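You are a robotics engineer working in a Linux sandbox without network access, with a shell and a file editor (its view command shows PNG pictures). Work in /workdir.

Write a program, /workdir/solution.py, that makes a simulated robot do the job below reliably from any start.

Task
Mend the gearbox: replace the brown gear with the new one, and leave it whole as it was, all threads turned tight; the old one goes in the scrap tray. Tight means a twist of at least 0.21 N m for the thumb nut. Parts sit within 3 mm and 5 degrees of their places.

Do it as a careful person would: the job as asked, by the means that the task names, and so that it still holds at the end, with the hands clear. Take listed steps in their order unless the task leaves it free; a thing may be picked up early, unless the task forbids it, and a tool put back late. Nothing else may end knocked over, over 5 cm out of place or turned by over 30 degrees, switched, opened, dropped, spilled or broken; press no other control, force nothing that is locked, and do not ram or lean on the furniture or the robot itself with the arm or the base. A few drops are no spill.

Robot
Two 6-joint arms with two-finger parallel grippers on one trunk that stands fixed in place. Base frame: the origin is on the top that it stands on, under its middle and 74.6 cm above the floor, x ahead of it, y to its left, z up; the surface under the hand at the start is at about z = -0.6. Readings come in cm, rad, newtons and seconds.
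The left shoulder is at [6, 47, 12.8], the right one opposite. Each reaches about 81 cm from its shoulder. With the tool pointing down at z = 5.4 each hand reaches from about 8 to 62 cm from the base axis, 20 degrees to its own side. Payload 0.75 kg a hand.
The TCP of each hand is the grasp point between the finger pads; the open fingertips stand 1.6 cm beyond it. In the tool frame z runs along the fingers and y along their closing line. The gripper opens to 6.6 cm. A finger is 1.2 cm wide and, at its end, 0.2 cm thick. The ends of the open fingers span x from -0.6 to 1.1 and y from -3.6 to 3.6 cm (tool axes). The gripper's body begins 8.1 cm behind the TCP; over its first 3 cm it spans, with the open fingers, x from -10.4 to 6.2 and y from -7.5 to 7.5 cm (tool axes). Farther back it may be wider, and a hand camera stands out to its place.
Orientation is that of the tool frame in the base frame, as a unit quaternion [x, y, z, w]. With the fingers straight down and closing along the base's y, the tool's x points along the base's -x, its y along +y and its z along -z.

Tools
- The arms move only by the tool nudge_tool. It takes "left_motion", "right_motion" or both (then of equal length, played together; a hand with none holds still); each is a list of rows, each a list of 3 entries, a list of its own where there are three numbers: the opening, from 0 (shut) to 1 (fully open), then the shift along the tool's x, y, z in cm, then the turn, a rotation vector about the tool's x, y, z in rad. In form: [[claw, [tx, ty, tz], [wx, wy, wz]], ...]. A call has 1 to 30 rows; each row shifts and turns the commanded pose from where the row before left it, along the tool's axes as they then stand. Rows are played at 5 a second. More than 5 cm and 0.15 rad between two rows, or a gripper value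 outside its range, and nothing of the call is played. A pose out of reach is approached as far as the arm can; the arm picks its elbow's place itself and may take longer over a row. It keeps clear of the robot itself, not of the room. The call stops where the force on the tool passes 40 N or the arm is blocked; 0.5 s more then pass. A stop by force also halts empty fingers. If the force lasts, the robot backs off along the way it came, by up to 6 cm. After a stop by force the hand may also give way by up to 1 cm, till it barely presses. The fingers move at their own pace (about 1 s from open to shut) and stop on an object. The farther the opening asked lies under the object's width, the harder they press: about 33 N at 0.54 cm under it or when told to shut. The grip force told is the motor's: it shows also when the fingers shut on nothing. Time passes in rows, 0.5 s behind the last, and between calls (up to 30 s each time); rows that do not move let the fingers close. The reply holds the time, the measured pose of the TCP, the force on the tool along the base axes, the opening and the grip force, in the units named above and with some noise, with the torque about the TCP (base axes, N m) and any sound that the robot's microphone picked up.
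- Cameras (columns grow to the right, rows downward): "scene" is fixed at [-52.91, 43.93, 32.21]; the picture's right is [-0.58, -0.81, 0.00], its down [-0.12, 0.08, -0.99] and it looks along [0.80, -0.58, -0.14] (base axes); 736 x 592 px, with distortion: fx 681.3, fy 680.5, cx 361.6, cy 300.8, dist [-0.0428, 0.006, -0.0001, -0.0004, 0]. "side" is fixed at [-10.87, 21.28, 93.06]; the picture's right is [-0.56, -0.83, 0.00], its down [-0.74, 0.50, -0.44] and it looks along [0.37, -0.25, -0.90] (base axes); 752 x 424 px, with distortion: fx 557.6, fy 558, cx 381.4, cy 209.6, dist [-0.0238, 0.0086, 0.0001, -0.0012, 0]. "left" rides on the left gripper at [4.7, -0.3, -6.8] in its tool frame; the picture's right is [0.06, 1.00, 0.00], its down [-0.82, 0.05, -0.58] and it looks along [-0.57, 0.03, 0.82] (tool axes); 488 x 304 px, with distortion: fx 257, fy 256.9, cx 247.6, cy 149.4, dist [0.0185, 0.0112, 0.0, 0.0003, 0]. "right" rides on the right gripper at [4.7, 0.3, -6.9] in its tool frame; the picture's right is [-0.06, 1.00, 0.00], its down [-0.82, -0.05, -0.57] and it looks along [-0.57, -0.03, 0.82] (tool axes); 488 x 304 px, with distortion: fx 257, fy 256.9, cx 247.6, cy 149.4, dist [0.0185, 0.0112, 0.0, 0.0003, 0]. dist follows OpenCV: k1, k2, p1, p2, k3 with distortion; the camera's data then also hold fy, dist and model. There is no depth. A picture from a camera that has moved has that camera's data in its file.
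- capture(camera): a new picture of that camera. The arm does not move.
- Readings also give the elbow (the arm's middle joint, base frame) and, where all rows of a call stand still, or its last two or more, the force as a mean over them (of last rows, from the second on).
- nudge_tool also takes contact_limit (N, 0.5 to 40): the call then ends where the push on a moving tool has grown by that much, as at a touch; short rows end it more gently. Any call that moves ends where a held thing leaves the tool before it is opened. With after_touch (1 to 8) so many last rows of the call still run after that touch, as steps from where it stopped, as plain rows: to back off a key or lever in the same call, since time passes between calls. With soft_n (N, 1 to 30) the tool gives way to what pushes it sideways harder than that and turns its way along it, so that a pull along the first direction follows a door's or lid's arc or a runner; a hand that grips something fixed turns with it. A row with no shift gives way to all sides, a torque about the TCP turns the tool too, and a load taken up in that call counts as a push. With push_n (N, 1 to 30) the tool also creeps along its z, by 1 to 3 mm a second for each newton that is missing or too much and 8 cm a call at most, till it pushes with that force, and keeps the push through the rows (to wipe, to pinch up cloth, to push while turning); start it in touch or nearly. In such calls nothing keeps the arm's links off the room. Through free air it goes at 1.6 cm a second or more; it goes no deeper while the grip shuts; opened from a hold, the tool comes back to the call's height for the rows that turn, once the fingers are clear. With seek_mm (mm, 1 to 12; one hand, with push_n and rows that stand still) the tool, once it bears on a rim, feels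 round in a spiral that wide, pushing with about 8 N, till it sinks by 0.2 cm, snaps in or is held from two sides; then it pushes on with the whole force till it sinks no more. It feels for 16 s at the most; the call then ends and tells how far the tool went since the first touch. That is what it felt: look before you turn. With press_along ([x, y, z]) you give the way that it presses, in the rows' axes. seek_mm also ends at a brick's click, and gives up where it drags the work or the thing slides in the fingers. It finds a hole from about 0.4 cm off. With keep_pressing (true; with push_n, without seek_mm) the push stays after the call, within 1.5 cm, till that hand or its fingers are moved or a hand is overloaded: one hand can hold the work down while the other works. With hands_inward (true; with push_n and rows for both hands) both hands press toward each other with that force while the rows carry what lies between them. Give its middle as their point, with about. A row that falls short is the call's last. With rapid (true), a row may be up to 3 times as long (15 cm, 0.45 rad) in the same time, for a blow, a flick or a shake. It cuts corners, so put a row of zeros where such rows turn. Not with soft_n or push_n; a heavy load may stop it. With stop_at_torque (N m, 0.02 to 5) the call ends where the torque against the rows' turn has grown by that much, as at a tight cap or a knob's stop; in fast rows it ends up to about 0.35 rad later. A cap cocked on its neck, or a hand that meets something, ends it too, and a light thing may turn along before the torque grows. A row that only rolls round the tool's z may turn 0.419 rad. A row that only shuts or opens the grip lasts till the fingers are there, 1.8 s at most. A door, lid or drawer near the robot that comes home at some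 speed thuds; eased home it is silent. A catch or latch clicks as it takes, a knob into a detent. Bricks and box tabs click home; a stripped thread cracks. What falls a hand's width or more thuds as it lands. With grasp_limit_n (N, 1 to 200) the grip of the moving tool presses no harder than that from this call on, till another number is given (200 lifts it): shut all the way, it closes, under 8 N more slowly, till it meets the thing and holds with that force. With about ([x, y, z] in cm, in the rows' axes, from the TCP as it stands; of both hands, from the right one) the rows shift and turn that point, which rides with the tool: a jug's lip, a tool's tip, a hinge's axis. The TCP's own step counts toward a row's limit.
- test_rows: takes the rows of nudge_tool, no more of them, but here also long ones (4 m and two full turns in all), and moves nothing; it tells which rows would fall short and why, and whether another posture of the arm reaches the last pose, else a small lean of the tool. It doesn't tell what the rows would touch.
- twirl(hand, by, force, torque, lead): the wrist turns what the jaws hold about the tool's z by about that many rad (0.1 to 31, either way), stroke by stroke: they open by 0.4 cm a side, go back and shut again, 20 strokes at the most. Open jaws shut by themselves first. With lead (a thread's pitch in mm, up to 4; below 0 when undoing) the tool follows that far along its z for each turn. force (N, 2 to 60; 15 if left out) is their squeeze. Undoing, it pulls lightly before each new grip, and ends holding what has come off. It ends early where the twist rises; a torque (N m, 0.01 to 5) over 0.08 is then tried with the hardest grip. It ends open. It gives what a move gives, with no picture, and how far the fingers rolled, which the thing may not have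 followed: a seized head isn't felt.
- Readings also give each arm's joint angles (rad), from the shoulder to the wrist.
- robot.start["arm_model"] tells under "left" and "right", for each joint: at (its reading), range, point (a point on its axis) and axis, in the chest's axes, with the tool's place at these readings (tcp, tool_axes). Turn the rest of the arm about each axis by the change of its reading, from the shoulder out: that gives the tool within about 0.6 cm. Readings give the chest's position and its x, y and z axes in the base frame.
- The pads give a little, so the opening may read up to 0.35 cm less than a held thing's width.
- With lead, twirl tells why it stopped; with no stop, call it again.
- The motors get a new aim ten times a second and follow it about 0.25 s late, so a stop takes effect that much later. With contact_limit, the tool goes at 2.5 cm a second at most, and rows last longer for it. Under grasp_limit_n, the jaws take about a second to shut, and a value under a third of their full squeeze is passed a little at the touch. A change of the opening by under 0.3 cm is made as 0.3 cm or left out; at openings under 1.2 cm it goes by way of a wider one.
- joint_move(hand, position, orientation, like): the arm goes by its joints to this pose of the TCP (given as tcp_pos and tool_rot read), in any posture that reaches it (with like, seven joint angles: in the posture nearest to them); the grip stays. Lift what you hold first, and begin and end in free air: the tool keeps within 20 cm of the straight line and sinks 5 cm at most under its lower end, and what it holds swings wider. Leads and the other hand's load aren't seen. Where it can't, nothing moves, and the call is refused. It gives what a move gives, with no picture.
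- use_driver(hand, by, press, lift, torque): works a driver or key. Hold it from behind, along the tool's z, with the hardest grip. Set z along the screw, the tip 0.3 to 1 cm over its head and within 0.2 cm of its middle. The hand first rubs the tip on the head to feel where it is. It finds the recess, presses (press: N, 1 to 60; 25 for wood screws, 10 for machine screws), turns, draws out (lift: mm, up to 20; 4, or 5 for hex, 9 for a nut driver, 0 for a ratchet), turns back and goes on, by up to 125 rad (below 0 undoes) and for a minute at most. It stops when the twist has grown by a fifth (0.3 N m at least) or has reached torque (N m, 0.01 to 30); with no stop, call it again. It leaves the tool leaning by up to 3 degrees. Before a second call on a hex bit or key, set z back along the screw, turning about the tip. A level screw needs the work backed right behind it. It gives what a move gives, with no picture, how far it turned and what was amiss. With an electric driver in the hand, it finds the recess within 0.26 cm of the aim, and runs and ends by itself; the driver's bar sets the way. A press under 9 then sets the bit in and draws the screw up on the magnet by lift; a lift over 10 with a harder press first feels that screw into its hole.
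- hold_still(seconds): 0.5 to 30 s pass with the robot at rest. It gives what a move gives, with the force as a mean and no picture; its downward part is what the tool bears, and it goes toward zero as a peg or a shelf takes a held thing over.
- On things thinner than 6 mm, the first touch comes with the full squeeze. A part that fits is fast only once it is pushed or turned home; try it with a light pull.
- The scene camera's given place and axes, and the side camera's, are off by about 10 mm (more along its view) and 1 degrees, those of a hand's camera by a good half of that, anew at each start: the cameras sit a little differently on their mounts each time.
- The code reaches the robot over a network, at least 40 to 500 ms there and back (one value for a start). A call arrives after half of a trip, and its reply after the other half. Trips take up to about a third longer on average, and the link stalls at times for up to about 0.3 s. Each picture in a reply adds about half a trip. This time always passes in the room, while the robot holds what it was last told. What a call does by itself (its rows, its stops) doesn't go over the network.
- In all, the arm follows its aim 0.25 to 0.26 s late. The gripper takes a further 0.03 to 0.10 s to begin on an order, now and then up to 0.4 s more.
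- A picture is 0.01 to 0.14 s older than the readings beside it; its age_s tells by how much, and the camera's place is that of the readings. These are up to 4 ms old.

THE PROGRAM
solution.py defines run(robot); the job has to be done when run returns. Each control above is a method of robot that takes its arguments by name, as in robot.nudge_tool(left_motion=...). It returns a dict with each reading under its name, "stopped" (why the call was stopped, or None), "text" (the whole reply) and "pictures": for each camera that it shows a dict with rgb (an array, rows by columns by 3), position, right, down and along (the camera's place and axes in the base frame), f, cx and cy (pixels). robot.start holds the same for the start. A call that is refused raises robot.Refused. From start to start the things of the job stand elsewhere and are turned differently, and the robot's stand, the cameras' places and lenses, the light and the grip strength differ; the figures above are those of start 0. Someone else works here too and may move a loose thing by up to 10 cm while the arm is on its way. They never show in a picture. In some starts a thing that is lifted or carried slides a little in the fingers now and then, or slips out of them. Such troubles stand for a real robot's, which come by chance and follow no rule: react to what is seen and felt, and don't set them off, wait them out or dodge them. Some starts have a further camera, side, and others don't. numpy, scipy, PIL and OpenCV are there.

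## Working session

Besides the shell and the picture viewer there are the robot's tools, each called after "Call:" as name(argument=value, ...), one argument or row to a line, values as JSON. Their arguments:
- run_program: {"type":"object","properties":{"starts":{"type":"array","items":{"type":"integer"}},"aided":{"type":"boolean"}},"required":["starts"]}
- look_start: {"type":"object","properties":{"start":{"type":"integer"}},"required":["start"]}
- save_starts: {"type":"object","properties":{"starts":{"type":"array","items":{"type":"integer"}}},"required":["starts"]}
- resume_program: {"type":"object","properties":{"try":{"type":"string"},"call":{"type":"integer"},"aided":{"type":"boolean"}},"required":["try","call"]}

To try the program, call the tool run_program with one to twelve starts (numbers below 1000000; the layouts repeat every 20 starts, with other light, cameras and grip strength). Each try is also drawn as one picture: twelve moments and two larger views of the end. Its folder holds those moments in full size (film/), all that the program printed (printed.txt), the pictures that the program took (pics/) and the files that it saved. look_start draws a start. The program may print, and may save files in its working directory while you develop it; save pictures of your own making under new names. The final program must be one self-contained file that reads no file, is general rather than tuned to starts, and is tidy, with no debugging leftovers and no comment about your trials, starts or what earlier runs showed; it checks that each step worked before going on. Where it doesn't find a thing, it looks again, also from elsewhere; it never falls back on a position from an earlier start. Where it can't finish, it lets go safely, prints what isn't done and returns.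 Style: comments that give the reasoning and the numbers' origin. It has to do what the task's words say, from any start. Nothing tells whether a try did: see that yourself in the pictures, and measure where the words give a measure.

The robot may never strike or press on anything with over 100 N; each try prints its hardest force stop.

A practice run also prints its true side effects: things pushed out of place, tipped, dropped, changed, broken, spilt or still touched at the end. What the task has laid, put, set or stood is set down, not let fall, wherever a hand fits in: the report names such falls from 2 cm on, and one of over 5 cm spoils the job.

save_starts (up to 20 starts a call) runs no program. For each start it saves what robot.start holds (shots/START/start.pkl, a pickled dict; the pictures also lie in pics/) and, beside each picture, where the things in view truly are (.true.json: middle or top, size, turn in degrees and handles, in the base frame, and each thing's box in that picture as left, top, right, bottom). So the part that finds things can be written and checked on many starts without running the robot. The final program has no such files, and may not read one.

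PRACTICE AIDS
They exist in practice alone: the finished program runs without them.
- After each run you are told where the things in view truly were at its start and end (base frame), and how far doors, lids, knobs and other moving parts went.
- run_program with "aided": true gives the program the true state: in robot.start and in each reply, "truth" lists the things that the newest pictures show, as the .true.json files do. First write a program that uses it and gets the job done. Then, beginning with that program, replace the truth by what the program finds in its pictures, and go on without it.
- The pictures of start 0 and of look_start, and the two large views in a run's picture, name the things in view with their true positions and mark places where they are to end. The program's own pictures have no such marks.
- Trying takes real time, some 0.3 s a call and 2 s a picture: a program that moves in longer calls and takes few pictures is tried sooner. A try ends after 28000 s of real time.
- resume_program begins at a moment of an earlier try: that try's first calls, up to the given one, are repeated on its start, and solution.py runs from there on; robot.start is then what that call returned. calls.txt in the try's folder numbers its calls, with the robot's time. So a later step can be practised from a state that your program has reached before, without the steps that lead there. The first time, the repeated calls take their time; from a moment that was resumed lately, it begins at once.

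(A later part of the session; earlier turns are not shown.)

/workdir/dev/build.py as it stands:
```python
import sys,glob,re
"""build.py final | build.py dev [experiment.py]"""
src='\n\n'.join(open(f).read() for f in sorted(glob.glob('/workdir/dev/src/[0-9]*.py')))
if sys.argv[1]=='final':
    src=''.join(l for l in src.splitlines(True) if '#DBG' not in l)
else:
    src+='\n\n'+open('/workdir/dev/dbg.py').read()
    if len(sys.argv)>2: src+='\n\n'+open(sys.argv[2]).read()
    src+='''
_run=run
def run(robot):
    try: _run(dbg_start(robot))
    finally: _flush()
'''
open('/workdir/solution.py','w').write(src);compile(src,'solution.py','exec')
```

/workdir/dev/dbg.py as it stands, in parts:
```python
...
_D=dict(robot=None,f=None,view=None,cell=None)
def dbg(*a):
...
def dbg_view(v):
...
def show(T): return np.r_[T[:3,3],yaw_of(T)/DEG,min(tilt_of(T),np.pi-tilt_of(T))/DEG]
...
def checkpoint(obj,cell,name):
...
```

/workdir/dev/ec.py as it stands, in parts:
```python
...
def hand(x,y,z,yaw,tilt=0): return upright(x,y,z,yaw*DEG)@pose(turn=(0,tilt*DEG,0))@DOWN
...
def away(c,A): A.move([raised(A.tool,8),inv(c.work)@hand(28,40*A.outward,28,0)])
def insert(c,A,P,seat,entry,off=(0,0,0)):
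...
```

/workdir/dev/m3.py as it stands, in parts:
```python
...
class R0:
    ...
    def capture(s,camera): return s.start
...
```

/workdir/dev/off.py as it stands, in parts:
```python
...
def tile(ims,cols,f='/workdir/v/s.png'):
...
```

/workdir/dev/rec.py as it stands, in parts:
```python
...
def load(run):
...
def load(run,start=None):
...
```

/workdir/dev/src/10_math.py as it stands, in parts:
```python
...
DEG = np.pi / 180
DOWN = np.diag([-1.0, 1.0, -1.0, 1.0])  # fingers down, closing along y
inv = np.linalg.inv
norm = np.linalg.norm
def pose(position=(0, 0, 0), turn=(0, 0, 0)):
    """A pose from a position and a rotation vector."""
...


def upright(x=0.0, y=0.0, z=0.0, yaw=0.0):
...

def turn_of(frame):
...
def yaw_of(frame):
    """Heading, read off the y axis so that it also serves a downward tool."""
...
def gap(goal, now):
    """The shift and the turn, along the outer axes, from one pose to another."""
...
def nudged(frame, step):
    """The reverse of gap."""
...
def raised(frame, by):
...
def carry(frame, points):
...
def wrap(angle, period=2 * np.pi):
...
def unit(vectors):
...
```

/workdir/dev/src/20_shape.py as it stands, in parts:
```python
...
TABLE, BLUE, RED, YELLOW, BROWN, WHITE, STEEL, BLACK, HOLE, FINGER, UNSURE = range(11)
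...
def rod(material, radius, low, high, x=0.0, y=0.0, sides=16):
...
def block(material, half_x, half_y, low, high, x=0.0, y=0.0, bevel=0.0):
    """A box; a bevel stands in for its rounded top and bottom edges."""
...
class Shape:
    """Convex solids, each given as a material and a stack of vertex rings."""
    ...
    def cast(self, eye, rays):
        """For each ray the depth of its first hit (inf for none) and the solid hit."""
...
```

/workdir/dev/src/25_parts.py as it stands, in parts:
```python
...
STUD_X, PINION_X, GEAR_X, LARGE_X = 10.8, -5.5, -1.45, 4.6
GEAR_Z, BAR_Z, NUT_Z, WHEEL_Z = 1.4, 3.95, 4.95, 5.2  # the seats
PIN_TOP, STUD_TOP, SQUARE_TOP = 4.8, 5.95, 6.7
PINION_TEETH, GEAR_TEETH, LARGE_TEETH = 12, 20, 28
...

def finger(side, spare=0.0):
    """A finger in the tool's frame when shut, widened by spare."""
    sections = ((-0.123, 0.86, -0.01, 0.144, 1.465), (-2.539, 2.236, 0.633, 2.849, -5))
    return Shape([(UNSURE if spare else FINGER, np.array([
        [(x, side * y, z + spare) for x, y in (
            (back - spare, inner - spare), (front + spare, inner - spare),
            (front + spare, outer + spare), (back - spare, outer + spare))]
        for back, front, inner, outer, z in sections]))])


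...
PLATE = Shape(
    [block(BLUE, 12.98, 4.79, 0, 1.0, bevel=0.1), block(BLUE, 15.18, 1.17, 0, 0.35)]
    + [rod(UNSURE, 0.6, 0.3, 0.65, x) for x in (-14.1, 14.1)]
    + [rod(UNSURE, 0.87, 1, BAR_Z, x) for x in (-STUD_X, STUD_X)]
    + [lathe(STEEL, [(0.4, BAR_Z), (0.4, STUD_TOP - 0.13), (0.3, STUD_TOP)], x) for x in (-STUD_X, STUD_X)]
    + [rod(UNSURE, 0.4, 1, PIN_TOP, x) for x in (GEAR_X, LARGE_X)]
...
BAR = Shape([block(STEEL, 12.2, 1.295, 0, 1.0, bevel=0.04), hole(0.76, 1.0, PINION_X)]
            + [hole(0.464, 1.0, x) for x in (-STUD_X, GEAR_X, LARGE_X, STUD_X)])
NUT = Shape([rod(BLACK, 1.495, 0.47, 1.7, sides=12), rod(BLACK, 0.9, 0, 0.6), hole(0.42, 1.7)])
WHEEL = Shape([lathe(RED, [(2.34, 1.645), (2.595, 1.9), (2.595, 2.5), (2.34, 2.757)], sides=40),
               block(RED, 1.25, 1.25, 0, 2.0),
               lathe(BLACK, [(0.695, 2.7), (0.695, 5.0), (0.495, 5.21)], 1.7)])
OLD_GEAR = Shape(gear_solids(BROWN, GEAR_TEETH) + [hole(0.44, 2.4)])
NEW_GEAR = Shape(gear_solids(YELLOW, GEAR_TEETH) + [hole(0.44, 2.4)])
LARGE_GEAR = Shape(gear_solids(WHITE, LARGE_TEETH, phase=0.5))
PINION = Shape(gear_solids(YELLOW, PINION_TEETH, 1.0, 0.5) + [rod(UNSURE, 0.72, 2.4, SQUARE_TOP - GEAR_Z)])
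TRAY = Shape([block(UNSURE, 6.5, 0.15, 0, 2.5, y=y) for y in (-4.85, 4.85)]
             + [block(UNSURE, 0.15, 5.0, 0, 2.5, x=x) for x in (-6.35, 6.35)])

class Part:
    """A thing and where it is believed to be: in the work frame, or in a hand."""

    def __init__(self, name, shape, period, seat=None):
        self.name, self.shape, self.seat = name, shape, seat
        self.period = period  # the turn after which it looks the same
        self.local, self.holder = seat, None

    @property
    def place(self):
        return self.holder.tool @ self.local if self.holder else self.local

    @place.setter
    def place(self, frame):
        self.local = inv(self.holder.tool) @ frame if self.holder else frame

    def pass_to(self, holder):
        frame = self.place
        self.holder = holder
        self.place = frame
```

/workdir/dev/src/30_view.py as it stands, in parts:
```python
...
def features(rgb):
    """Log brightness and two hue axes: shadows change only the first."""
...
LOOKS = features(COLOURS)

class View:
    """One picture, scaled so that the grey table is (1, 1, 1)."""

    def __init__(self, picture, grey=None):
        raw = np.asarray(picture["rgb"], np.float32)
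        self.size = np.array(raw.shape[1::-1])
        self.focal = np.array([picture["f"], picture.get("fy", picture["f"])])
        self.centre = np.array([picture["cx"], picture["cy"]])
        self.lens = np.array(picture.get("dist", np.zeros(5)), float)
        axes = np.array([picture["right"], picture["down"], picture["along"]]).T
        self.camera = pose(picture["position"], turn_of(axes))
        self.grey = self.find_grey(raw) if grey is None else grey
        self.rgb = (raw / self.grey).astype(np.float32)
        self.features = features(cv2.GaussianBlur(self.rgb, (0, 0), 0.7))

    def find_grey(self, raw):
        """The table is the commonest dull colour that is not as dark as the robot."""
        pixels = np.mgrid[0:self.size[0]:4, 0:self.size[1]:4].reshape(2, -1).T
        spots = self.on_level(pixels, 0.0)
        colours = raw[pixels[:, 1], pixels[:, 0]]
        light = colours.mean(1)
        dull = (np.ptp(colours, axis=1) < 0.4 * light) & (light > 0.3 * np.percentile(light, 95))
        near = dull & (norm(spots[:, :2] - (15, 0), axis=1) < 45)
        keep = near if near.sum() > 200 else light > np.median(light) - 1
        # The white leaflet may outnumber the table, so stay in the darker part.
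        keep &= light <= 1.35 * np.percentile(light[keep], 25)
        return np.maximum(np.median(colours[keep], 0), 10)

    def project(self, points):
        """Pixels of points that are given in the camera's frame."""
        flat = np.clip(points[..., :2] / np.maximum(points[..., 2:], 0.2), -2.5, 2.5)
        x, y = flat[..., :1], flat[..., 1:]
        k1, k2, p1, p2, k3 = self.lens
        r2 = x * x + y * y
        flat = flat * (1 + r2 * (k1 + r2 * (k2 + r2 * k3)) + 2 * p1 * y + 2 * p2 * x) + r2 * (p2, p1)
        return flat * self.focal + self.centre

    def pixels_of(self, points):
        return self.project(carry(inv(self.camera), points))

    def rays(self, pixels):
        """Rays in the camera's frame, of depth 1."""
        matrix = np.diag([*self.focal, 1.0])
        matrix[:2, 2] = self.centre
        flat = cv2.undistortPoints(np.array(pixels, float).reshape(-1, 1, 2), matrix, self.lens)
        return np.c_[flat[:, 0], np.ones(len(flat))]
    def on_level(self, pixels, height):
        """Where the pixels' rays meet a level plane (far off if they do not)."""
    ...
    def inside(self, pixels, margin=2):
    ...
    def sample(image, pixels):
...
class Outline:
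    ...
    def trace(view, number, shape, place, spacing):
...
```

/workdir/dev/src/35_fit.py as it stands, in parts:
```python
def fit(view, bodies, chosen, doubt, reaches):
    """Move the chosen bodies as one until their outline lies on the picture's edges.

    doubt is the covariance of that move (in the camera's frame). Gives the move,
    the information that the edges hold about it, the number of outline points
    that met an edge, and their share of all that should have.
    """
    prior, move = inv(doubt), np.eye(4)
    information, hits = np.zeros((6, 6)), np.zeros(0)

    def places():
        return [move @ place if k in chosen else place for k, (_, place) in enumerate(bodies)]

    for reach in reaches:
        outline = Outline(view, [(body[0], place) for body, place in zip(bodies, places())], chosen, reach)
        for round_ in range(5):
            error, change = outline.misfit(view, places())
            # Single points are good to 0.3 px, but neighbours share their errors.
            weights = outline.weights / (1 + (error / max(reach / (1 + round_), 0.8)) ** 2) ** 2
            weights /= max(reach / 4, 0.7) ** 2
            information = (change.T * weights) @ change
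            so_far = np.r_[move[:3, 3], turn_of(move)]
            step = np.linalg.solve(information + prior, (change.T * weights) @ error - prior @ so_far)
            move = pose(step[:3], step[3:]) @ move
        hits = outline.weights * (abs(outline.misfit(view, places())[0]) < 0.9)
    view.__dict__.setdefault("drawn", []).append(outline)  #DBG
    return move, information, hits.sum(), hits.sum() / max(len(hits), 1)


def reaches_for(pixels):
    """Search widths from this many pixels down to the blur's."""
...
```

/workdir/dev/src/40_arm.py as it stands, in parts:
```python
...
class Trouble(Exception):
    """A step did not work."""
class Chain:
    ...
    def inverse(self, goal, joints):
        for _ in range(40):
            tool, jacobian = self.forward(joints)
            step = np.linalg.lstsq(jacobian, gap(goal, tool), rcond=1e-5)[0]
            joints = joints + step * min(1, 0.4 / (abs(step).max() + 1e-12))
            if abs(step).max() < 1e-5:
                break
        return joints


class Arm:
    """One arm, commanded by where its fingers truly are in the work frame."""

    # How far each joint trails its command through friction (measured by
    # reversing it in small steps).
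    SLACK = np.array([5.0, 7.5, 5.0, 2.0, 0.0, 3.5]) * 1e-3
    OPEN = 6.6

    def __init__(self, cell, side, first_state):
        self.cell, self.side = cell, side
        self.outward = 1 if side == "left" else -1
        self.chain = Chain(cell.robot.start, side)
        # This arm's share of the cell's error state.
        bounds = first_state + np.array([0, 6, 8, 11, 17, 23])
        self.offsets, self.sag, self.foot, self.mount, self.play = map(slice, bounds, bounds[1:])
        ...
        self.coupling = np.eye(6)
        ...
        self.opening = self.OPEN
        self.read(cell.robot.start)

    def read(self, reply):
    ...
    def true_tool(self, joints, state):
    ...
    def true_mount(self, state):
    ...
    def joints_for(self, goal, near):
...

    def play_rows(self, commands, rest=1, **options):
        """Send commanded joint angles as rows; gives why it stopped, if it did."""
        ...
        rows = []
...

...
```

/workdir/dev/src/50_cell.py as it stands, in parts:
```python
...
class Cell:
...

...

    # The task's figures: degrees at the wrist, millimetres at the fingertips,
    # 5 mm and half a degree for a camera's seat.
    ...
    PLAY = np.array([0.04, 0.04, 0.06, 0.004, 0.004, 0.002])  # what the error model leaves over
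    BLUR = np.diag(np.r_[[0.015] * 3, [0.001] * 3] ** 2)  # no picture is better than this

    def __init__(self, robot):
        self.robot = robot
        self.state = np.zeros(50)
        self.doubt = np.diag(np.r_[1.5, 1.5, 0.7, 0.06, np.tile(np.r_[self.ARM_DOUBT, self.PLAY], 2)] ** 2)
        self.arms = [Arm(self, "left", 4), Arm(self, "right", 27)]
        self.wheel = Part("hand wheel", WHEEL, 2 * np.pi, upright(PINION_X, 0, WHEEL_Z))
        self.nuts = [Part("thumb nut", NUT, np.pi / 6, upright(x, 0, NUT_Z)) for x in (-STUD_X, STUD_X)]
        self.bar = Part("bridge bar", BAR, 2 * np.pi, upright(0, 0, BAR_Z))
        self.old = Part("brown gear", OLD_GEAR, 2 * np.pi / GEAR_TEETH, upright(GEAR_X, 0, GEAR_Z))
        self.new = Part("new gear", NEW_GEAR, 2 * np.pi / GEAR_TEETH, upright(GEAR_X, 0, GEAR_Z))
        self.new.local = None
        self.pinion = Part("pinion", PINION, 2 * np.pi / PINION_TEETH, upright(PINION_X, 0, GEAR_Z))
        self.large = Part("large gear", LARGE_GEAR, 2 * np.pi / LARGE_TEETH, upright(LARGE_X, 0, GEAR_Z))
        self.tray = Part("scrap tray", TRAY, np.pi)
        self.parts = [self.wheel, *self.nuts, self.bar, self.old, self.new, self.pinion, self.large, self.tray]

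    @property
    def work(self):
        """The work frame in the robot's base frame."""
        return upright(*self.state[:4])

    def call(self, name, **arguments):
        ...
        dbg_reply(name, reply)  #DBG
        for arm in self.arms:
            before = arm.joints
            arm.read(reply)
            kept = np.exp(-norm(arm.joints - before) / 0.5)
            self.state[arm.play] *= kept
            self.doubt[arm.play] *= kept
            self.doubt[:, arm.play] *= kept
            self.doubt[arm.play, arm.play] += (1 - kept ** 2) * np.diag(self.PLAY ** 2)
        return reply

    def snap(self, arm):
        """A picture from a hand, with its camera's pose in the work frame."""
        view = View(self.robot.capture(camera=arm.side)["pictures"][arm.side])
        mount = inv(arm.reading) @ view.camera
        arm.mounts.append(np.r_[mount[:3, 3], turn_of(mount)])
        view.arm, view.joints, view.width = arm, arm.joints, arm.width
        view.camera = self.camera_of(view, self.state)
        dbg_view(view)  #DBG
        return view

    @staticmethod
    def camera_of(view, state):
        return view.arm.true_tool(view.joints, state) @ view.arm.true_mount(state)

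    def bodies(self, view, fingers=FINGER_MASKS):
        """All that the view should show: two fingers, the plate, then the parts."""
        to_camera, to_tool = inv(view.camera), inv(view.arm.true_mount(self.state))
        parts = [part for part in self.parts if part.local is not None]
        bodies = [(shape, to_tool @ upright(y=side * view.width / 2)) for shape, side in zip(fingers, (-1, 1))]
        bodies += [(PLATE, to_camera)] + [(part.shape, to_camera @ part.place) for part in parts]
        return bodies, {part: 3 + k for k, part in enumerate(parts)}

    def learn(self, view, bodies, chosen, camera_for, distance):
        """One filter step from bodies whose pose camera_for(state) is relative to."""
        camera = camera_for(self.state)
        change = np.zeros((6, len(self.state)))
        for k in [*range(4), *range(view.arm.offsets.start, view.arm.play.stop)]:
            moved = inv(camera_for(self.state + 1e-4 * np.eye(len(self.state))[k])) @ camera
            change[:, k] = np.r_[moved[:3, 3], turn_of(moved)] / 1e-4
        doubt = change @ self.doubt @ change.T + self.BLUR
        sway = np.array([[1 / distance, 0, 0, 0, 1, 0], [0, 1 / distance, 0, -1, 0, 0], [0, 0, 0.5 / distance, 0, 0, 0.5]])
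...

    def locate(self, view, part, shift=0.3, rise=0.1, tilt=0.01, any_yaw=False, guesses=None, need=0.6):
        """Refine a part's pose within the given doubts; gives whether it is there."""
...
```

View /workdir/v/s.png

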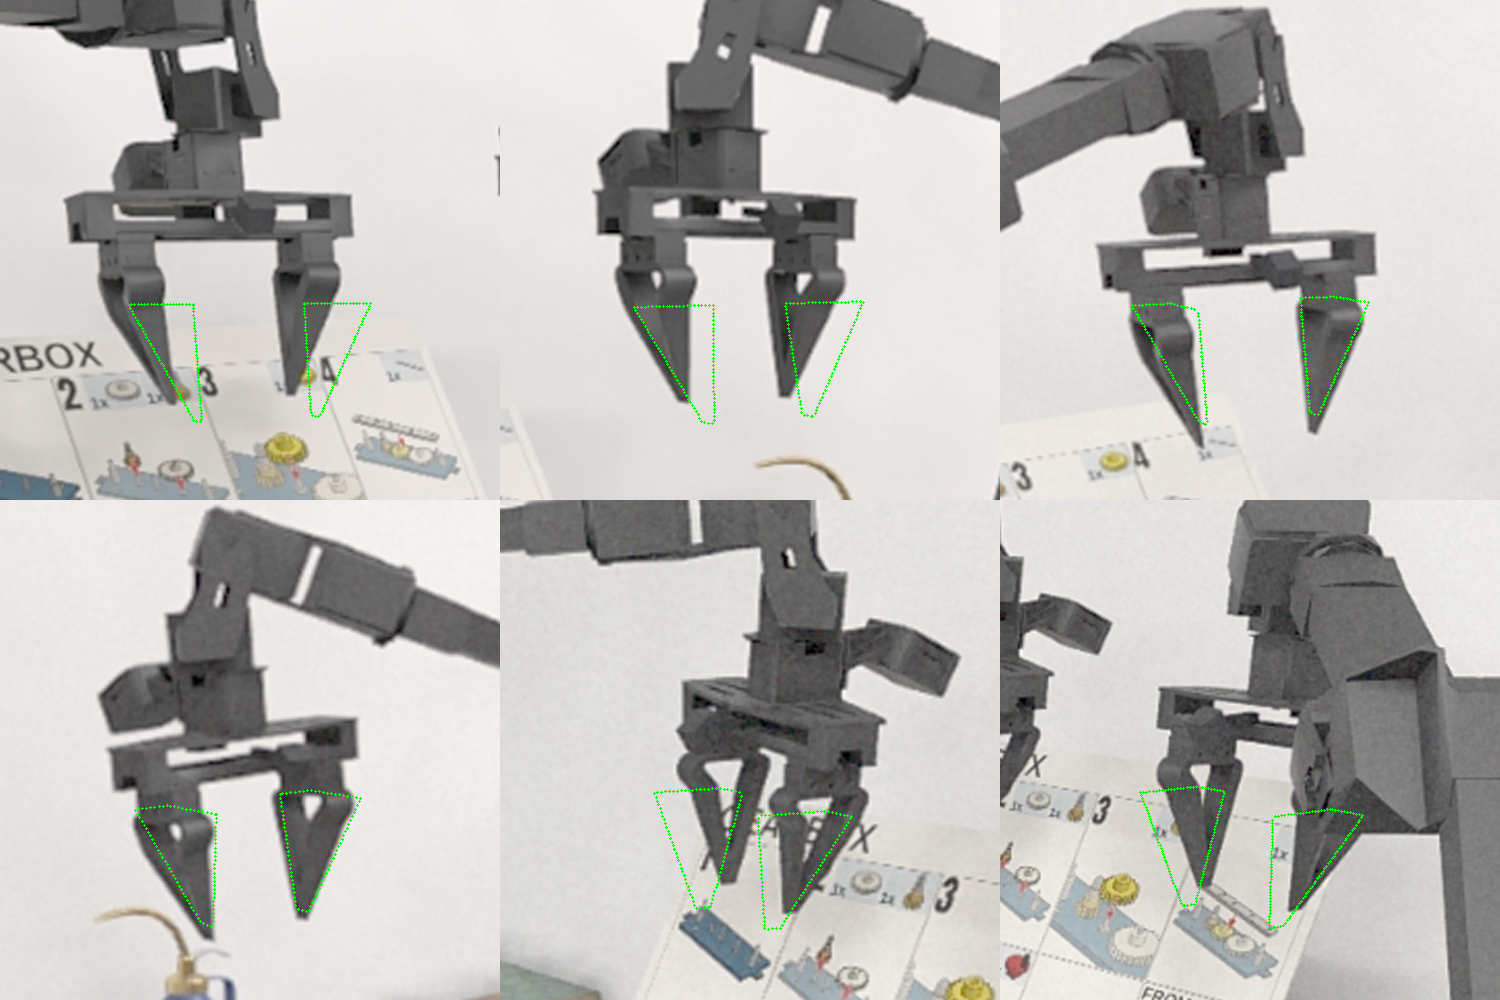

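View /workdir/runs/011_start16/film.png

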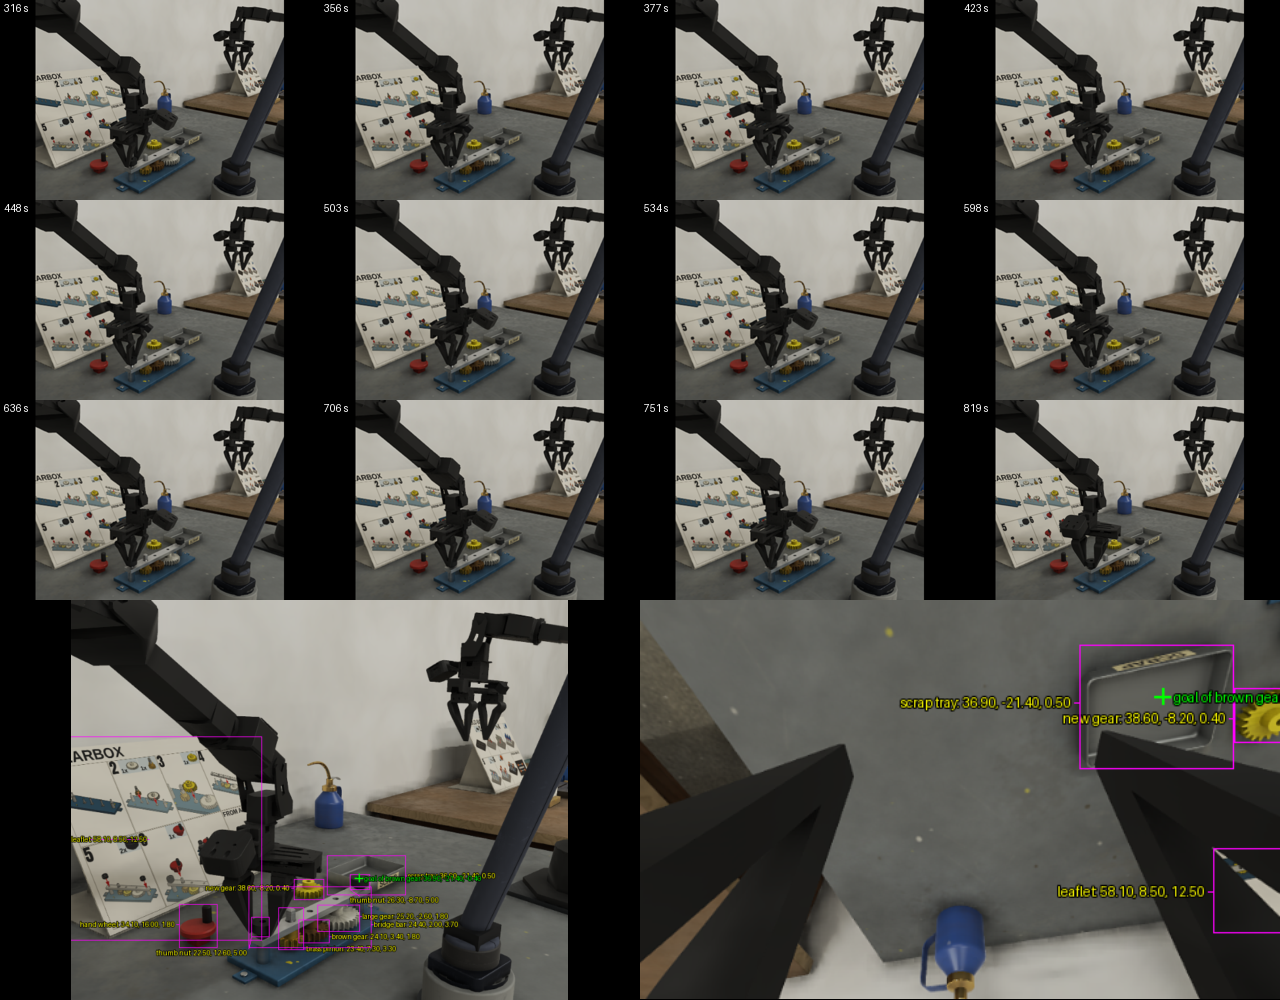

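```bash
cd /workdir/dev && python3 - <<'E'
import re
def sub(p,a,b,n=1):
    s=open(p).read();assert a in s,(p,a);open(p,'w').write(s.replace(a,b,n))
def cut(p,a,b,new):
    s=open(p).read();i=s.index(a);j=s.index(b,i) if b else len(s);open(p,'w').write(s[:i]+new+s[j:])
open('ed.py','w').write('''
def sub(p,a,b,n=1):
    p='/workdir/dev/'+p;s=open(p).read();assert a in s,(p,a);open(p,'w').write(s.replace(a,b,n))
def cut(p,a,b,new):
    p='/workdir/dev/'+p;s=open(p).read();i=s.index(a);j=s.index(b,i) if b else len(s);open(p,'w').write(s[:i]+new+s[j:])
''')
open('src/10_math.py','a').write('''

def levelled(frame):
    return upright(*frame[:3, 3], yaw_of(frame))


def lattice(*axes):
    """All combinations of the given coordinates, one point to a row."""
    return np.stack(np.meshgrid(*axes, indexing="ij"), -1).reshape(-1, len(axes))
''')
open('src/20_shape.py','a').write('''
    def distance(self, points):
        """How far outside the points lie, at least."""
        rough = np.maximum(self.low - points, points - self.high).max(1)
        if rough.min() > 5:
            return rough
        outside = self.planes[:, :3] @ points.T - self.planes[:, 3:]
        return np.maximum.reduceat(outside, self.first_face).min(0)
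''')
cut('src/25_parts.py','def finger(','PLATE = ','''def finger(side, mask=False):
    """A finger in the tool's frame when shut; as a mask, with all that it may hide."""
    def solid(spare, *sections):  # each: x from, x to, y from, y to, z
        return UNSURE if mask else FINGER, np.array([
            [(x, side * y, z + spare) for x, y in (
                (back - spare, inner - spare), (front + spare, inner - spare),
                (front + spare, outer + spare), (back - spare, outer + spare))]
            for back, front, inner, outer, z in sections])

    wedge = (-0.123, 0.86, -0.01, 0.144, 1.465), (-2.539, 2.236, 0.633, 2.849, -5)
    shoulder = solid(0.1, (-1.7, 1.8, 0.7, 2.0, -3.2), (-2.5, 3.2, 0.8, 3.0, -5.4))[1]
    return Shape([solid(0.1 * mask, *wedge), (UNSURE, shoulder)])


def hand_points(opening):
    """Balls (x, y, z, radius) round a hand's corners, in the tool's frame."""
    half = opening / 2
    right = [(x, half + y, z, radius) for xs, ys, z, radius in (
        ((-0.15, 0.9), (0.1,), 1.45, 0.1), ((-0.7, 1.2), (0.1, 0.75), 0, 0.2),
        ((-1.5, 1.6), (0.3, 1.6), -2, 0.3), ((-2.7, 2.8), (0.6, 2.9), -5, 0.5)) for x in xs for y in ys]
    right += [(x, y, z, 0.8) for xs, ys, zs in (
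        ((-2.6, 2.6), (1.5, 4.5, 7.5), (-8.1, -11)),  # the rail
        ((3.5, 6.2), (1.2,), (-6.5, -9)),  # the camera
        ((-7, -10.4), (2.2,), (-10, -14)),  # the bracket opposite
        ((-3, 3), (3,), (-20,))) for x in xs for y in ys for z in zs]  # the wrist
    return np.r_[right, np.multiply(right, (1, -1, 1, 1))]


FINGERS = [finger(-1), finger(1)]
FINGER_MASKS = [finger(-1, True), finger(1, True)]
TIP = 1.5  # from the TCP to the fingertips
PAD = 0.33  # the middle of the fingertips along the tool's x

# In the base frame: the leaning mast, as wide as the controller keeps clear of it,
# and the arms' feet.
STAND = Shape(
    [rod(UNSURE, 5.2, -1, 5.5), (UNSURE, rod(UNSURE, 4.7, 0, 45)[1] + [[(0, 0, 0)], [(-15, 0, 0)]])]
    + [block(UNSURE, 16.5, 10.7, -1, 2.0, 1, y) for y in (-47, 47)]
    + [block(UNSURE, 14.0, 7.0, 0, 16.0, -1, y) for y in (-47, 47)])
# From the middle of its lower edge; it leans back by 27 degrees, taken as 22 here.
LEAFLET = Shape([(UNSURE, np.array([block(UNSURE, 23, 10.0, 0, 0, y=9.5)[1][0],
                                    block(UNSURE, 23, 2.5, 27, 27, y=13)[1][0]]))])
''')
cut('src/25_parts.py','class Part:','    @property','''class Part:
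    """A thing and where it is believed to be: in the work frame, or in a hand."""

    def __init__(self, name, shape, period, seat=None, entry=0.0, grip_height=0.0, grip_width=0.0):
        self.name, self.shape = name, shape
        self.period = period  # the turn after which it looks the same
        self.seat = seat  # its pose in the whole gearbox
        self.entry = entry  # the height of the top of what it is put over
        self.grip_height, self.grip_width = grip_height, grip_width  # for the fingertips
        self.local, self.holder = seat, None

''')
cut('src/30_view.py','class View:','    def project','''class View:
    """One picture and its camera."""

    def __init__(self, picture):
        self.rgb = np.asarray(picture["rgb"], np.float32)
        self.size = np.array(self.rgb.shape[1::-1])
        self.focal = np.array([picture["f"], picture.get("fy", picture["f"])])
        self.centre = np.array([picture["cx"], picture["cy"]])
        self.lens = np.array(picture.get("dist", np.zeros(5)), float)
        axes = np.array([picture["right"], picture["down"], picture["along"]]).T
        self.camera = pose(picture["position"], turn_of(axes))
        self.features = None

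    def balance(self, bodies, grey):
        """Scale the colours so that the table is (1, 1, 1); grey serves if too little of it shows."""
        pixels = lattice(np.arange(0, self.size[0], 8), np.arange(0, self.size[1], 8))
        colours = self.rgb[pixels[:, 1], pixels[:, 0]]
        light = colours.mean(1)
        keep = ((self.cast(bodies, pixels)[0] < 0) & (np.ptp(colours, axis=1) < 0.35 * light)
                & (norm(self.on_level(pixels, 0) - self.camera[:3, 3], axis=1) < self.camera[2, 3] + 12))
        if keep.sum() > 40:
            # The darkest pixels are shade, and the lighter ones may be the leaflet.
            low, high = np.percentile(light[keep], (25, 60))
            grey = np.maximum(np.median(colours[keep & (light >= low) & (light <= high)], 0), 10)
        self.rgb = (self.rgb / grey).astype(np.float32)
        self.features = features(cv2.GaussianBlur(self.rgb, (0, 0), 0.7))
        return grey

    def mask(self, material):
        """The pixels of a material's hue; red, brown and yellow lie 28 degrees apart."""
        hue, typical = self.features[..., 1:], LOOKS[material, 1:]
        if material == BLACK:
            return (self.features[..., 0] < 0.3 * np.log(2.0)) & (norm(hue, axis=2) < 0.12)
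        share = hue @ typical / (typical @ typical)
        spread = (30 if material == BLUE else 14) * DEG
        return (share > 0.45) & (unit(hue) @ unit(typical) > np.cos(spread))

''')
sub('src/35_fit.py','def fit(view, bodies, chosen, doubt, reaches):','def fit(view, bodies, chosen, doubt, reaches, move=np.eye(4)):')
sub('src/35_fit.py','prior, move = inv(doubt), np.eye(4)','prior = inv(doubt)')
p='src/50_cell.py'
cut(p,"    # The task's figures","    PLAY",'''    # The task's figures: degrees at the wrist, millimetres at the fingertips, and
    # for a camera's seat half a degree and some millimetres, more along its view.
    ARM_DOUBT = np.r_[[0.012] * 3, 0.06, 0.025, 0.06, 0.005, 0.005, [0.3] * 3, 0.35, 0.35, 1.1, [0.01] * 3]
''')
cut(p,"    def __init__(self, robot)","    @property",'''    def __init__(self, robot):
        self.robot = robot
        self.state = np.zeros(50)
        self.doubt = self.FIRST_DOUBT.copy()
        self.arms = [Arm(self, "left", 4), Arm(self, "right", 27)]
        turn = 2 * np.pi
        self.wheel = Part("hand wheel", WHEEL, turn, upright(PINION_X, 0, WHEEL_Z), SQUARE_TOP, 1.5, 5.0)
        self.nuts = [Part("thumb nut", NUT, turn / 12, upright(x, 0, NUT_Z), STUD_TOP, 0.45, 2.75)
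                     for x in (-STUD_X, STUD_X)]
        self.bar = Part("bridge bar", BAR, turn, upright(0, 0, BAR_Z), SQUARE_TOP, 0.2, 2.55)
        self.old, self.new = (Part(name, shape, turn / GEAR_TEETH, upright(GEAR_X, 0, GEAR_Z), PIN_TOP, 1.4, 2.05)
                              for name, shape in (("brown gear", OLD_GEAR), ("new gear", NEW_GEAR)))
        self.new.local = None
        self.pinion = Part("pinion", PINION, turn / PINION_TEETH, upright(PINION_X, 0, GEAR_Z))
        self.large = Part("large gear", LARGE_GEAR, turn / LARGE_TEETH, upright(LARGE_X, 0, GEAR_Z))
        self.tray, self.leaflet = Part("scrap tray", TRAY, np.pi), Part("leaflet", LEAFLET, turn)
        self.plate = Part("plate", PLATE, turn, np.eye(4))
        self.parts = []  # filled once the gearbox is found

''')
sub(p,"# no picture is better than this\n","# no picture is better than this\n    FIRST_DOUBT = np.diag(np.r_[4, 4, 0.7, 0.15, np.tile(np.r_[ARM_DOUBT, PLAY], 2)] ** 2)\n")
cut(p,"        for arm in self.arms:\n            before","    def locate",'''        for arm in self.arms:
            arm.read(reply)
            self.fade_play(arm, arm.joints)
        return reply

    def fade_play(self, arm, joints):
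        kept = np.exp(-norm(joints - arm.played_at) / 0.5)
        arm.played_at = joints
        self.state[arm.play] *= kept
        self.doubt[arm.play] *= kept
        self.doubt[:, arm.play] *= kept
        self.doubt[arm.play, arm.play] += (1 - kept ** 2) * np.diag(self.PLAY ** 2)

    def snap(self, arm):
        """A picture from a hand, with its camera's pose in the work frame."""
        view = View(self.robot.capture(camera=arm.side)["pictures"][arm.side])
        mount = inv(arm.reading) @ view.camera
        arm.mounts.append(np.r_[mount[:3, 3], turn_of(mount)])
        view.arm, view.joints, view.width = arm, arm.joints, arm.width
        view.camera = self.camera_of(view, self.state)
        arm.grey = view.balance(self.bodies(view)[0], arm.grey)
        dbg_view(view)  #DBG
        return view

    @staticmethod
    def camera_of(view, state):
        return view.arm.true_tool(view.joints, state) @ view.arm.true_mount(state)

    def bodies(self, view, fingers=FINGER_MASKS, without=()):
        """All that the view should show, in the camera's frame, and each part's number."""
        to_camera, to_tool = inv(view.camera), inv(view.arm.true_mount(self.state))
        parts = [part for part in self.parts if part.local is not None and part not in without]
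        bodies = [(shape, to_tool @ upright(y=side * view.width / 2)) for shape, side in zip(fingers, (-1, 1))]
        bodies += [(STAND, to_camera @ inv(self.work))] + [(part.shape, to_camera @ part.place) for part in parts]
        return bodies, {part: 3 + k for k, part in enumerate(parts)}

    def clearance(self, points, without=()):
        """How far the points are from all that stands on the table."""
        things = [(STAND, inv(self.work))] + [
            (part.shape, part.local) for part in self.parts
            if part.local is not None and not part.holder and part not in without]
        return np.min([shape.distance(carry(inv(place), points)) for shape, place in things], 0)

    def learn(self, view, bodies, chosen, camera_for, distance, starts):
        """One filter step from bodies whose pose camera_for(state) is relative to.

        starts are guesses at how the bodies are displaced, in the camera's frame.
        """
        camera = camera_for(self.state)
        change = np.zeros((6, len(self.state)))
        for k in [*range(4), *range(view.arm.offsets.start, view.arm.play.stop)]:
            moved = inv(camera_for(self.state + 1e-4 * np.eye(len(self.state))[k])) @ camera
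            change[:, k] = np.r_[moved[:3, 3], turn_of(moved)] / 1e-4
        doubt = change @ self.doubt @ change.T + self.BLUR
        sway = np.c_[np.diag((1, 1, 0.5)) / distance, [(0, 1, 0), (-1, 0, 0), (0, 0, 0.5)]]
        pixels = 3 * view.focal[0] * np.sqrt(np.trace(sway @ doubt @ sway.T))
        move, information, hits, share = max(
            (fit(view, bodies, chosen, doubt, reaches_for(np.clip(pixels, 5, 18)), start) for start in starts),
            key=lambda result: result[2] * result[3])
        step = np.r_[move[:3, 3], turn_of(move)]
        dbg("learn", chosen, "px %.0f hits %.0f share %.2f" % (pixels, hits, share), step[:3], step[3:] / DEG)  #DBG
        if hits < 25 or share < 0.5:
            return False
        gain = self.doubt @ change.T @ inv(doubt)
        self.state += gain @ step
        self.doubt -= gain @ (doubt - inv(inv(doubt) + information)) @ gain.T
        view.camera = self.camera_of(view, self.state)
        return True

    def learn_mount(self, view):
        """The fingers ride with the camera, so their outline tells how it is seated."""
        spread = np.sqrt(np.diag(self.doubt)[view.arm.mount][2])
        starts = [upright(z=k * spread) for k in ((-2, -1, 0, 1, 2) if spread > 0.3 else (0,))]
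        return self.learn(view, self.bodies(view, FINGERS)[0], [0, 1], view.arm.true_mount, 9.0, starts)

    def learn_arm(self, view, also=(), guesses=(np.eye(4),)):
        """The plate is screwed down, so its outline tells where the camera is."""
        bodies, numbers = self.bodies(view)
        return self.learn(view, bodies, [numbers[part] for part in (self.plate, *also)],
                          lambda state: self.camera_of(view, state), 1.1 * view.camera[2, 3],
                          [inv(view.camera) @ guess @ view.camera for guess in guesses])

    def look(self, arm, also=()):
        view = self.snap(arm)
        self.learn_arm(view, also)
        return view

''')
p='src/40_arm.py'
sub(p,"""        self.read(cell.robot.start)
""","""        self.load = None  # the part in the fingers
        self.grey = 100.0  # the table's colour in the last picture
        self.read(cell.robot.start)
        self.played_at = self.joints
""")
sub(p,"    def play_rows",'''    def posture(self, goal):
        """The joint angles, elbow up, that reach a pose with some room left; else None."""
        outer = self.cell.work @ goal
        first, last = self.chain.axes[[0, 5], 2]  # up or down, in the model's own posture
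        bearing = [np.arctan2(*(frame[:2, 3] - self.chain.points[0, :2])[::-1]) for frame in (self.chain.home, outer)]
        swing = wrap(bearing[1] - bearing[0])
        roll = yaw_of(outer) - yaw_of(self.chain.home) - swing
        seed = np.array([self.chain.zero[0] + swing / first, 0.2, 1.6, 0, 1.35, self.chain.zero[5] + roll / last])
        joints = self.joints_for(goal, seed)
        joints[5] = wrap(joints[5])
        room = np.minimum(joints - self.chain.limits[:, 0], self.chain.limits[:, 1] - joints).min()
        missed = abs(gap(goal, self.true_tool(joints, self.cell.state))).max()
        return joints if room > 0.12 and joints[2] > self.STRETCHED and missed < 0.02 else None

    def play_rows''')
sub(p,"    OPEN = 6.6\n","    STRETCHED = 0.62  # the controller does not straighten the elbow much further\n    OPEN = 6.6\n")
sub(p,"for _ in range(40):","for _ in range(15):")
E
cat > src/55_find.py <<'E'
# ----------------------------------------------------------------------------
# Finding things whose place is not known
# ----------------------------------------------------------------------------

def blobs(view, mask, height, least, most):
    """The middles of the mask's patches of so many square cm, largest first."""
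    mask = cv2.morphologyEx(mask.astype(np.uint8), cv2.MORPH_OPEN, np.ones((3, 3), np.uint8))
    found = []
    for contour in cv2.findContours(mask, cv2.RETR_EXTERNAL, cv2.CHAIN_APPROX_SIMPLE)[0]:
        outline = view.on_level(cv2.convexHull(contour)[:, 0], height)[:, :2].astype(np.float32)
        area = cv2.contourArea(outline)
        if least < area < most:
            found.append((area, cv2.minEnclosingCircle(outline)[0]))
    return sorted(found, reverse=True)


def spot_gearbox(view):
    """A score and a rough pose: a red wheel with a blue plate under it."""
    on_plate = lattice(np.arange(-12, 12.1), (-4.2, -3.4, 3.4, 4.2), (1.0,))
    beside = np.r_[lattice(np.arange(-12, 12.1), (-6.5, 6.5), (1.0,)),
                   lattice((-15, 15), np.arange(-4, 4.1), (1.0,))]
    points, signs = np.r_[on_plate, beside], np.r_[np.ones(len(on_plate)), -np.ones(len(beside))]
    blue, best = view.mask(BLUE).astype(np.float32), (0, np.eye(4))
    for _, middle in blobs(view, view.mask(RED), WHEEL_Z + 2.4, 6, 45)[:4]:
        frames = [upright(*(middle + shift), 0, yaw) @ upright(-PINION_X)
                  for shift in lattice((-1, 0, 1), (-1, 0, 1)) for yaw in np.arange(0, 360, 4) * DEG]
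        pixels = view.pixels_of([carry(frame, points) for frame in frames])
        scores = (view.sample(blue, pixels) * view.inside(pixels)) @ signs
        if scores.max() > best[0]:
            best = (scores.max(), frames[scores.argmax()])
    return best


class Mosaic:
    """Pictures laid on one level plane, without what is known to stand in them."""

    STEP = 0.2

    def __init__(self, cell, views, middle, radius, height, without=()):
        marks = np.arange(-radius, radius + 0.01, self.STEP)
        self.points = (lattice(marks, marks, (height,)) + (*middle, 0)).reshape(len(marks), -1, 3)
        self.seen, self.light, self.edges = np.zeros((3, len(marks), len(marks)), np.float32)
        for view in views:
            pixels = lattice(np.arange(0, view.size[1], 3), np.arange(0, view.size[0], 3))[:, ::-1]
            taken = cell_mask = view.cast(cell.bodies(view, without=without)[0], pixels)[0] >= 0
            taken = ndimage.binary_dilation(taken.reshape(-1, (view.size[0] + 2) // 3), iterations=2)
            seen = carry(inv(view.camera), self.points)
            pixels = view.project(seen)
            # Near and steep views are the sharper and the better placed.
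            weight = np.minimum(1, (30 / norm(seen, axis=2)) ** 3) * view.inside(pixels, 4) * (seen[..., 2] > 1)
            weight = (weight * (view.sample(taken.astype(np.float32), pixels / 3) < 0.1)).astype(np.float32)
            light = view.sample(view.features[..., 0] - np.float32(LOOKS[TABLE, 0]), pixels) / 0.3
            along_x, along_y = np.gradient(cv2.GaussianBlur(light, (0, 0), 0.6))
            slope = along_x + 1j * along_y
            # Squared, a slope keeps its direction but not its sign; a step of 4 % counts half.
            self.edges = self.edges + weight * slope ** 2 / (abs(slope) ** 2 + 0.04 ** 2)
            self.light += weight * np.clip(light, 0, 0.5)
            self.seen += weight
        self.edges, self.light = (values / (self.seen + 0.01) for values in (self.edges, self.light))
        self.seen = self.seen / (self.seen + 0.01)

    def best(self, yaws, values, strips, score):
        """The best score and pose of a pattern of strips (x, y, half length, half width).

        values(yaw) is the map to be averaged over each strip; score turns the means into one.
        """
        size, best = len(self.seen), (-1, None)
        for yaw in yaws:
            turn = cv2.getRotationMatrix2D(((size - 1) / 2,) * 2, -yaw / DEG, 1)
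            turned = cv2.warpAffine(np.dstack([values(yaw), self.seen]).astype(np.float32), turn, (size, size))
            means = []
            for strip in strips:
                x, y, half_x, half_y = np.round(np.divide(strip, self.STEP)).astype(int)
                sums = cv2.blur(turned, (2 * half_y + 1, 2 * half_x + 1), borderType=cv2.BORDER_CONSTANT)
                mean = sums[..., 0] / (0.85 * sums[..., 1] + 0.15)
                means.append(cv2.warpAffine(mean, np.float32([(1, 0, -y), (0, 1, -x)]), (size, size)))
            scores = score(*means)
            if scores.max() > best[0]:
                spot = (np.array(np.unravel_index(scores.argmax(), scores.shape)) - (size - 1) / 2) * self.STEP
                best = (scores.max(), upright(*self.points.mean((0, 1))[:2], 0, yaw) @ upright(*spot))
        return best

    def rectangle(self, half_x, half_y):
        """An outline, be it lighter or darker than the table: steel shows either way."""
        def score(front, back, left, right):
            return (np.maximum([front, back, -left, -right], 0) + 0.1).prod(0) ** 0.25 - 0.1

        strips = [(sign * half_x, 0, 0.2, 0.85 * half_y) for sign in (1, -1)]
        strips += [(0, sign * half_y, 0.85 * half_x, 0.2) for sign in (1, -1)]
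        return self.best(np.arange(0, 180, 2.5) * DEG, lambda yaw: (self.edges * np.exp(-2j * yaw)).real, strips, score)

    def white_edge(self, facing):
        """The leaflet's lower edge: 42 cm of paper with the darker table before it."""
        strips = [(0, 1.2, 21, 1.0), (0, -1.2, 21, 1.0), (0, 5, 21, 3.0)]
        return self.best(facing + np.arange(-60, 61, 3) * DEG, lambda yaw: self.light, strips,
                         lambda foot, before, face: np.minimum(foot, face + 0.1) - before)
E
sed -i 's/taken = cell_mask = /taken = /' src/55_find.py
cat > src/60_moves.py <<'E'
# ----------------------------------------------------------------------------
# Getting about and looking around
# ----------------------------------------------------------------------------

class Scout(Cell):
    """Moves the hands through free air, and finds the things of the job."""

    HIGH = 31.0  # of a TCP whose fingers pass over everything, the 27 cm leaflet too

    def __init__(self, robot):
        super().__init__(robot)
        self.away = set()  # the arms that wait at their own side

    def room(self, arm, tool, opening, without=()):
        """The clearance of each corner of a hand and of what it carries."""
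        balls = hand_points(opening)
        if arm.load:
            low, high = arm.load.shape.low, arm.load.shape.high
            under = lattice(np.linspace(low[0], high[0], int(high[0]) * 2 + 1), (low[1], 0, high[1]), (0,))
            balls = np.r_[balls, np.c_[carry(arm.load.local, under), np.zeros(len(under))]]
        points = carry(tool, balls[:, :3])
        return np.minimum(self.clearance(points, without), points[:, 2] + 0.3) - balls[:, 3]

    def route(self, arm, goal):
        """The lowest way to a pose that keeps 1.5 cm clear, or as much as its ends do.

        It runs straight in the joint angles, so it stays within reach and the wrist
        turns the way that its limits allow.
        """
        now, opening = arm.tool, max(arm.width, arm.opening)
        needed = min(1.5, *(self.room(arm, end, opening).min() - 0.2 for end in (now, goal)))
        for detour in (False, True):
            for height in (0, 6, 8, 10, 12, 14, 17, 21, 26, self.HIGH):
                corners = [raised(end, max(0, height - end[2, 3])) for end in (now, goal)] + [goal]
                if detour:
                    corners.insert(1, inv(self.work) @ upright(19, 20 * arm.outward, max(height, 10)) @ DOWN)
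                postures = [arm.posture(corner) for corner in corners]
                if postures[-1] is None:
                    raise Trouble("the %s arm does not reach there" % arm.side)
                postures = [arm.joints] + [joints for joints in postures if joints is not None]
                way = [self.true_tool(joints, self.state) for a, b in zip(postures, postures[1:])
                       for joints in np.linspace(a, b, int(abs((b - a) * (35, 35, 25, 10, 10, 9)).max()) + 2)[1:]]
                if all(self.room(arm, tool, opening).min() > needed for tool in way):
                    return way
        raise Trouble("there is no free way for the %s arm" % arm.side)

    def go(self, arm, goal):
        """Only one arm is over the work at a time."""
        for other in self.arms:
            if other is not arm:
                self.withdraw(other)
        self.away.discard(arm)
        arm.move(self.route(arm, goal), 2.0 if arm.load else 3.0, rest=2)

    def withdraw(self, arm):
        if arm not in self.away:
            arm.move(self.route(arm, inv(self.work) @ upright(21, 37 * arm.outward, self.HIGH) @ DOWN))
            self.away.add(arm)

    def go_to_see(self, arm, target, height, yaw):
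        """Aim a hand's camera at a spot, from above it or else from nearer the arm's own side."""
        target = np.array([*target[:2], 1.0])
        homeward = unit(carry(inv(self.work), (20, 40 * arm.outward, 0)) - target)
        for turn, back in lattice((0, 0.6, -0.6, 1.5, -1.5), np.arange(0, 33, 4)):
            position = target + back * homeward
            position[2] = height
            # 20 degrees off the tool's axis the view passes just beyond the fingertips.
            distance = norm(target - position)
            tool = upright(*position, yaw + turn) @ DOWN
            sight = unit(tool[:3, :3] @ (4.7 - (distance + 6.8) * np.tan(20 * DEG), 0, distance))
            lean = np.cross(sight, unit(target - position))
            tool = nudged(tool, np.r_[0, 0, 0, unit(lean) * np.arcsin(norm(lean))])
            if (sight @ unit(target - position) > 0.6 and arm.posture(tool) is not None
                    and self.room(arm, tool, arm.OPEN).min() > 2.5):
                self.go(arm, tool)
                return True
        return False

    def nearest_arm(self, place):
        return self.arms[0] if (self.work @ place)[1, 3] > 0 else self.arms[1]

    def overview(self, arm, spots=((20, 8), (34, 14), (30, 28), (10, 22))):
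        """Pictures of an arm's half of the table, from above all that stands on it."""
        views = []
        for x, y in spots:
            self.go(arm, inv(self.work) @ pose((x, y * arm.outward, self.HIGH), (0, 20 * DEG, 0)) @ DOWN)
            views.append(self.look(arm) if self.parts else self.snap(arm))
        return views

    def learn_afresh(self, view):
        """A filter step from a picture of the whole gearbox, however rough the state is."""
        self.fade_play(view.arm, view.joints)
        view.camera = self.camera_of(view, self.state)
        self.learn_mount(view)
        score, guess = spot_gearbox(view)
        dbg("spot", view.n, score, show(guess))  #DBG
        return score > 15 and self.learn_arm(view, [self.wheel, self.bar, *self.nuts], [np.eye(4), guess])

    def find_gearbox(self):
        views = []
        for spots in (((20, 8), (32, 16), (30, 28), (10, 22)), ((12, 10), (27, 12), (20, 22))):
            for arm in self.arms:
                views += self.overview(arm, spots)
            for view in views:
                self.learn_mount(view)
            for view in views:
                view.camera = self.camera_of(view, self.state)
            spotted = sorted(((*spot_gearbox(view), view) for view in views), key=lambda item: -item[0])
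            score, guess, _ = spotted[0]
            if score > 30:
                self.state[:4] = *guess[:2, 3], -0.5, yaw_of(guess)
                self.parts = [self.plate, self.wheel, *self.nuts, self.bar, self.old, self.new,
                              self.pinion, self.large, self.tray, self.leaflet]
                return [view for _, _, view in spotted]
        raise Trouble("the gearbox is not in sight")

    def survey(self):
        """Find the gearbox, learn the arms' errors from it, then find the other things."""
        for arm in self.arms:  # back and up leads away from the leaflet's face
            arm.move([upright(21, y, self.HIGH) @ DOWN for y in (arm.reading[1, 3], 37 * arm.outward)])
            self.away.add(arm)
        wide, close = self.find_gearbox(), []
        for view in wide:
            self.learn_afresh(view)
        self.find_leaflet(wide)
        # Views at unlike headings tell the wrist's errors from the camera's.
        for arm in self.arms[::-1]:
            end = np.sign(carry(inv(self.work), arm.chain.points[0])[0])
            for x, height, heading in ((2, 19, 0), (5, 15, -90), (4, 15, 35)):
                if self.go_to_see(arm, (x * end, 0), height, heading * arm.outward * DEG - self.state[3]):
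                    close.append(self.snap(arm))
                    self.learn_afresh(close[-1])
        # The first steps were linearised far from the truth, so weigh all pictures anew.
        self.doubt = self.FIRST_DOUBT.copy()
        taught = [view.arm for view in close + wide if self.learn_afresh(view)]
        if min(taught.count(arm) for arm in self.arms) < 2:
            raise Trouble("the gearbox does not look as expected")
        for arm in self.arms:
            self.fade_play(arm, arm.joints)
        self.find_leaflet(close + wide)
        dbg_survey(self, close + wide)  #DBG

    def find_leaflet(self, views):
        mosaic = Mosaic(self, views, (0, 0), 50, 0.3, [self.leaflet])
        score, place = mosaic.white_edge(-np.pi / 2 - self.state[3])
        dbg("leaflet", score, show(place), true_leaflet())  #DBG
        self.leaflet.local = place if score > 0.1 else None
E
cat >> dbg.py <<'E'
def true0(name):
    T=[t for t in _D['T0']+_D.get('seen',[]) if t['name']==name]
    if not T: return None
    t=T[-1];q=carry(inv(_D['G']),t['centre']);return upright(q[0],q[1],0,t['yaw']*DEG-yaw_of(_D['G']))
def true_leaflet():
    T=true0('leaflet');return None if T is None else show(T@upright(y=-9.65))
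def dbg_survey(c,views):
    dbg('work',show(c.work),'true',show(_D['G']))
    c.kept=views;checkpoint(c,c,'survey');del c.kept
E
cat > e1.py <<'E'
def run(robot):
    c=Scout(robot);c.survey()
E
python3 build.py dev e1.py
```

```text
(no output)
```

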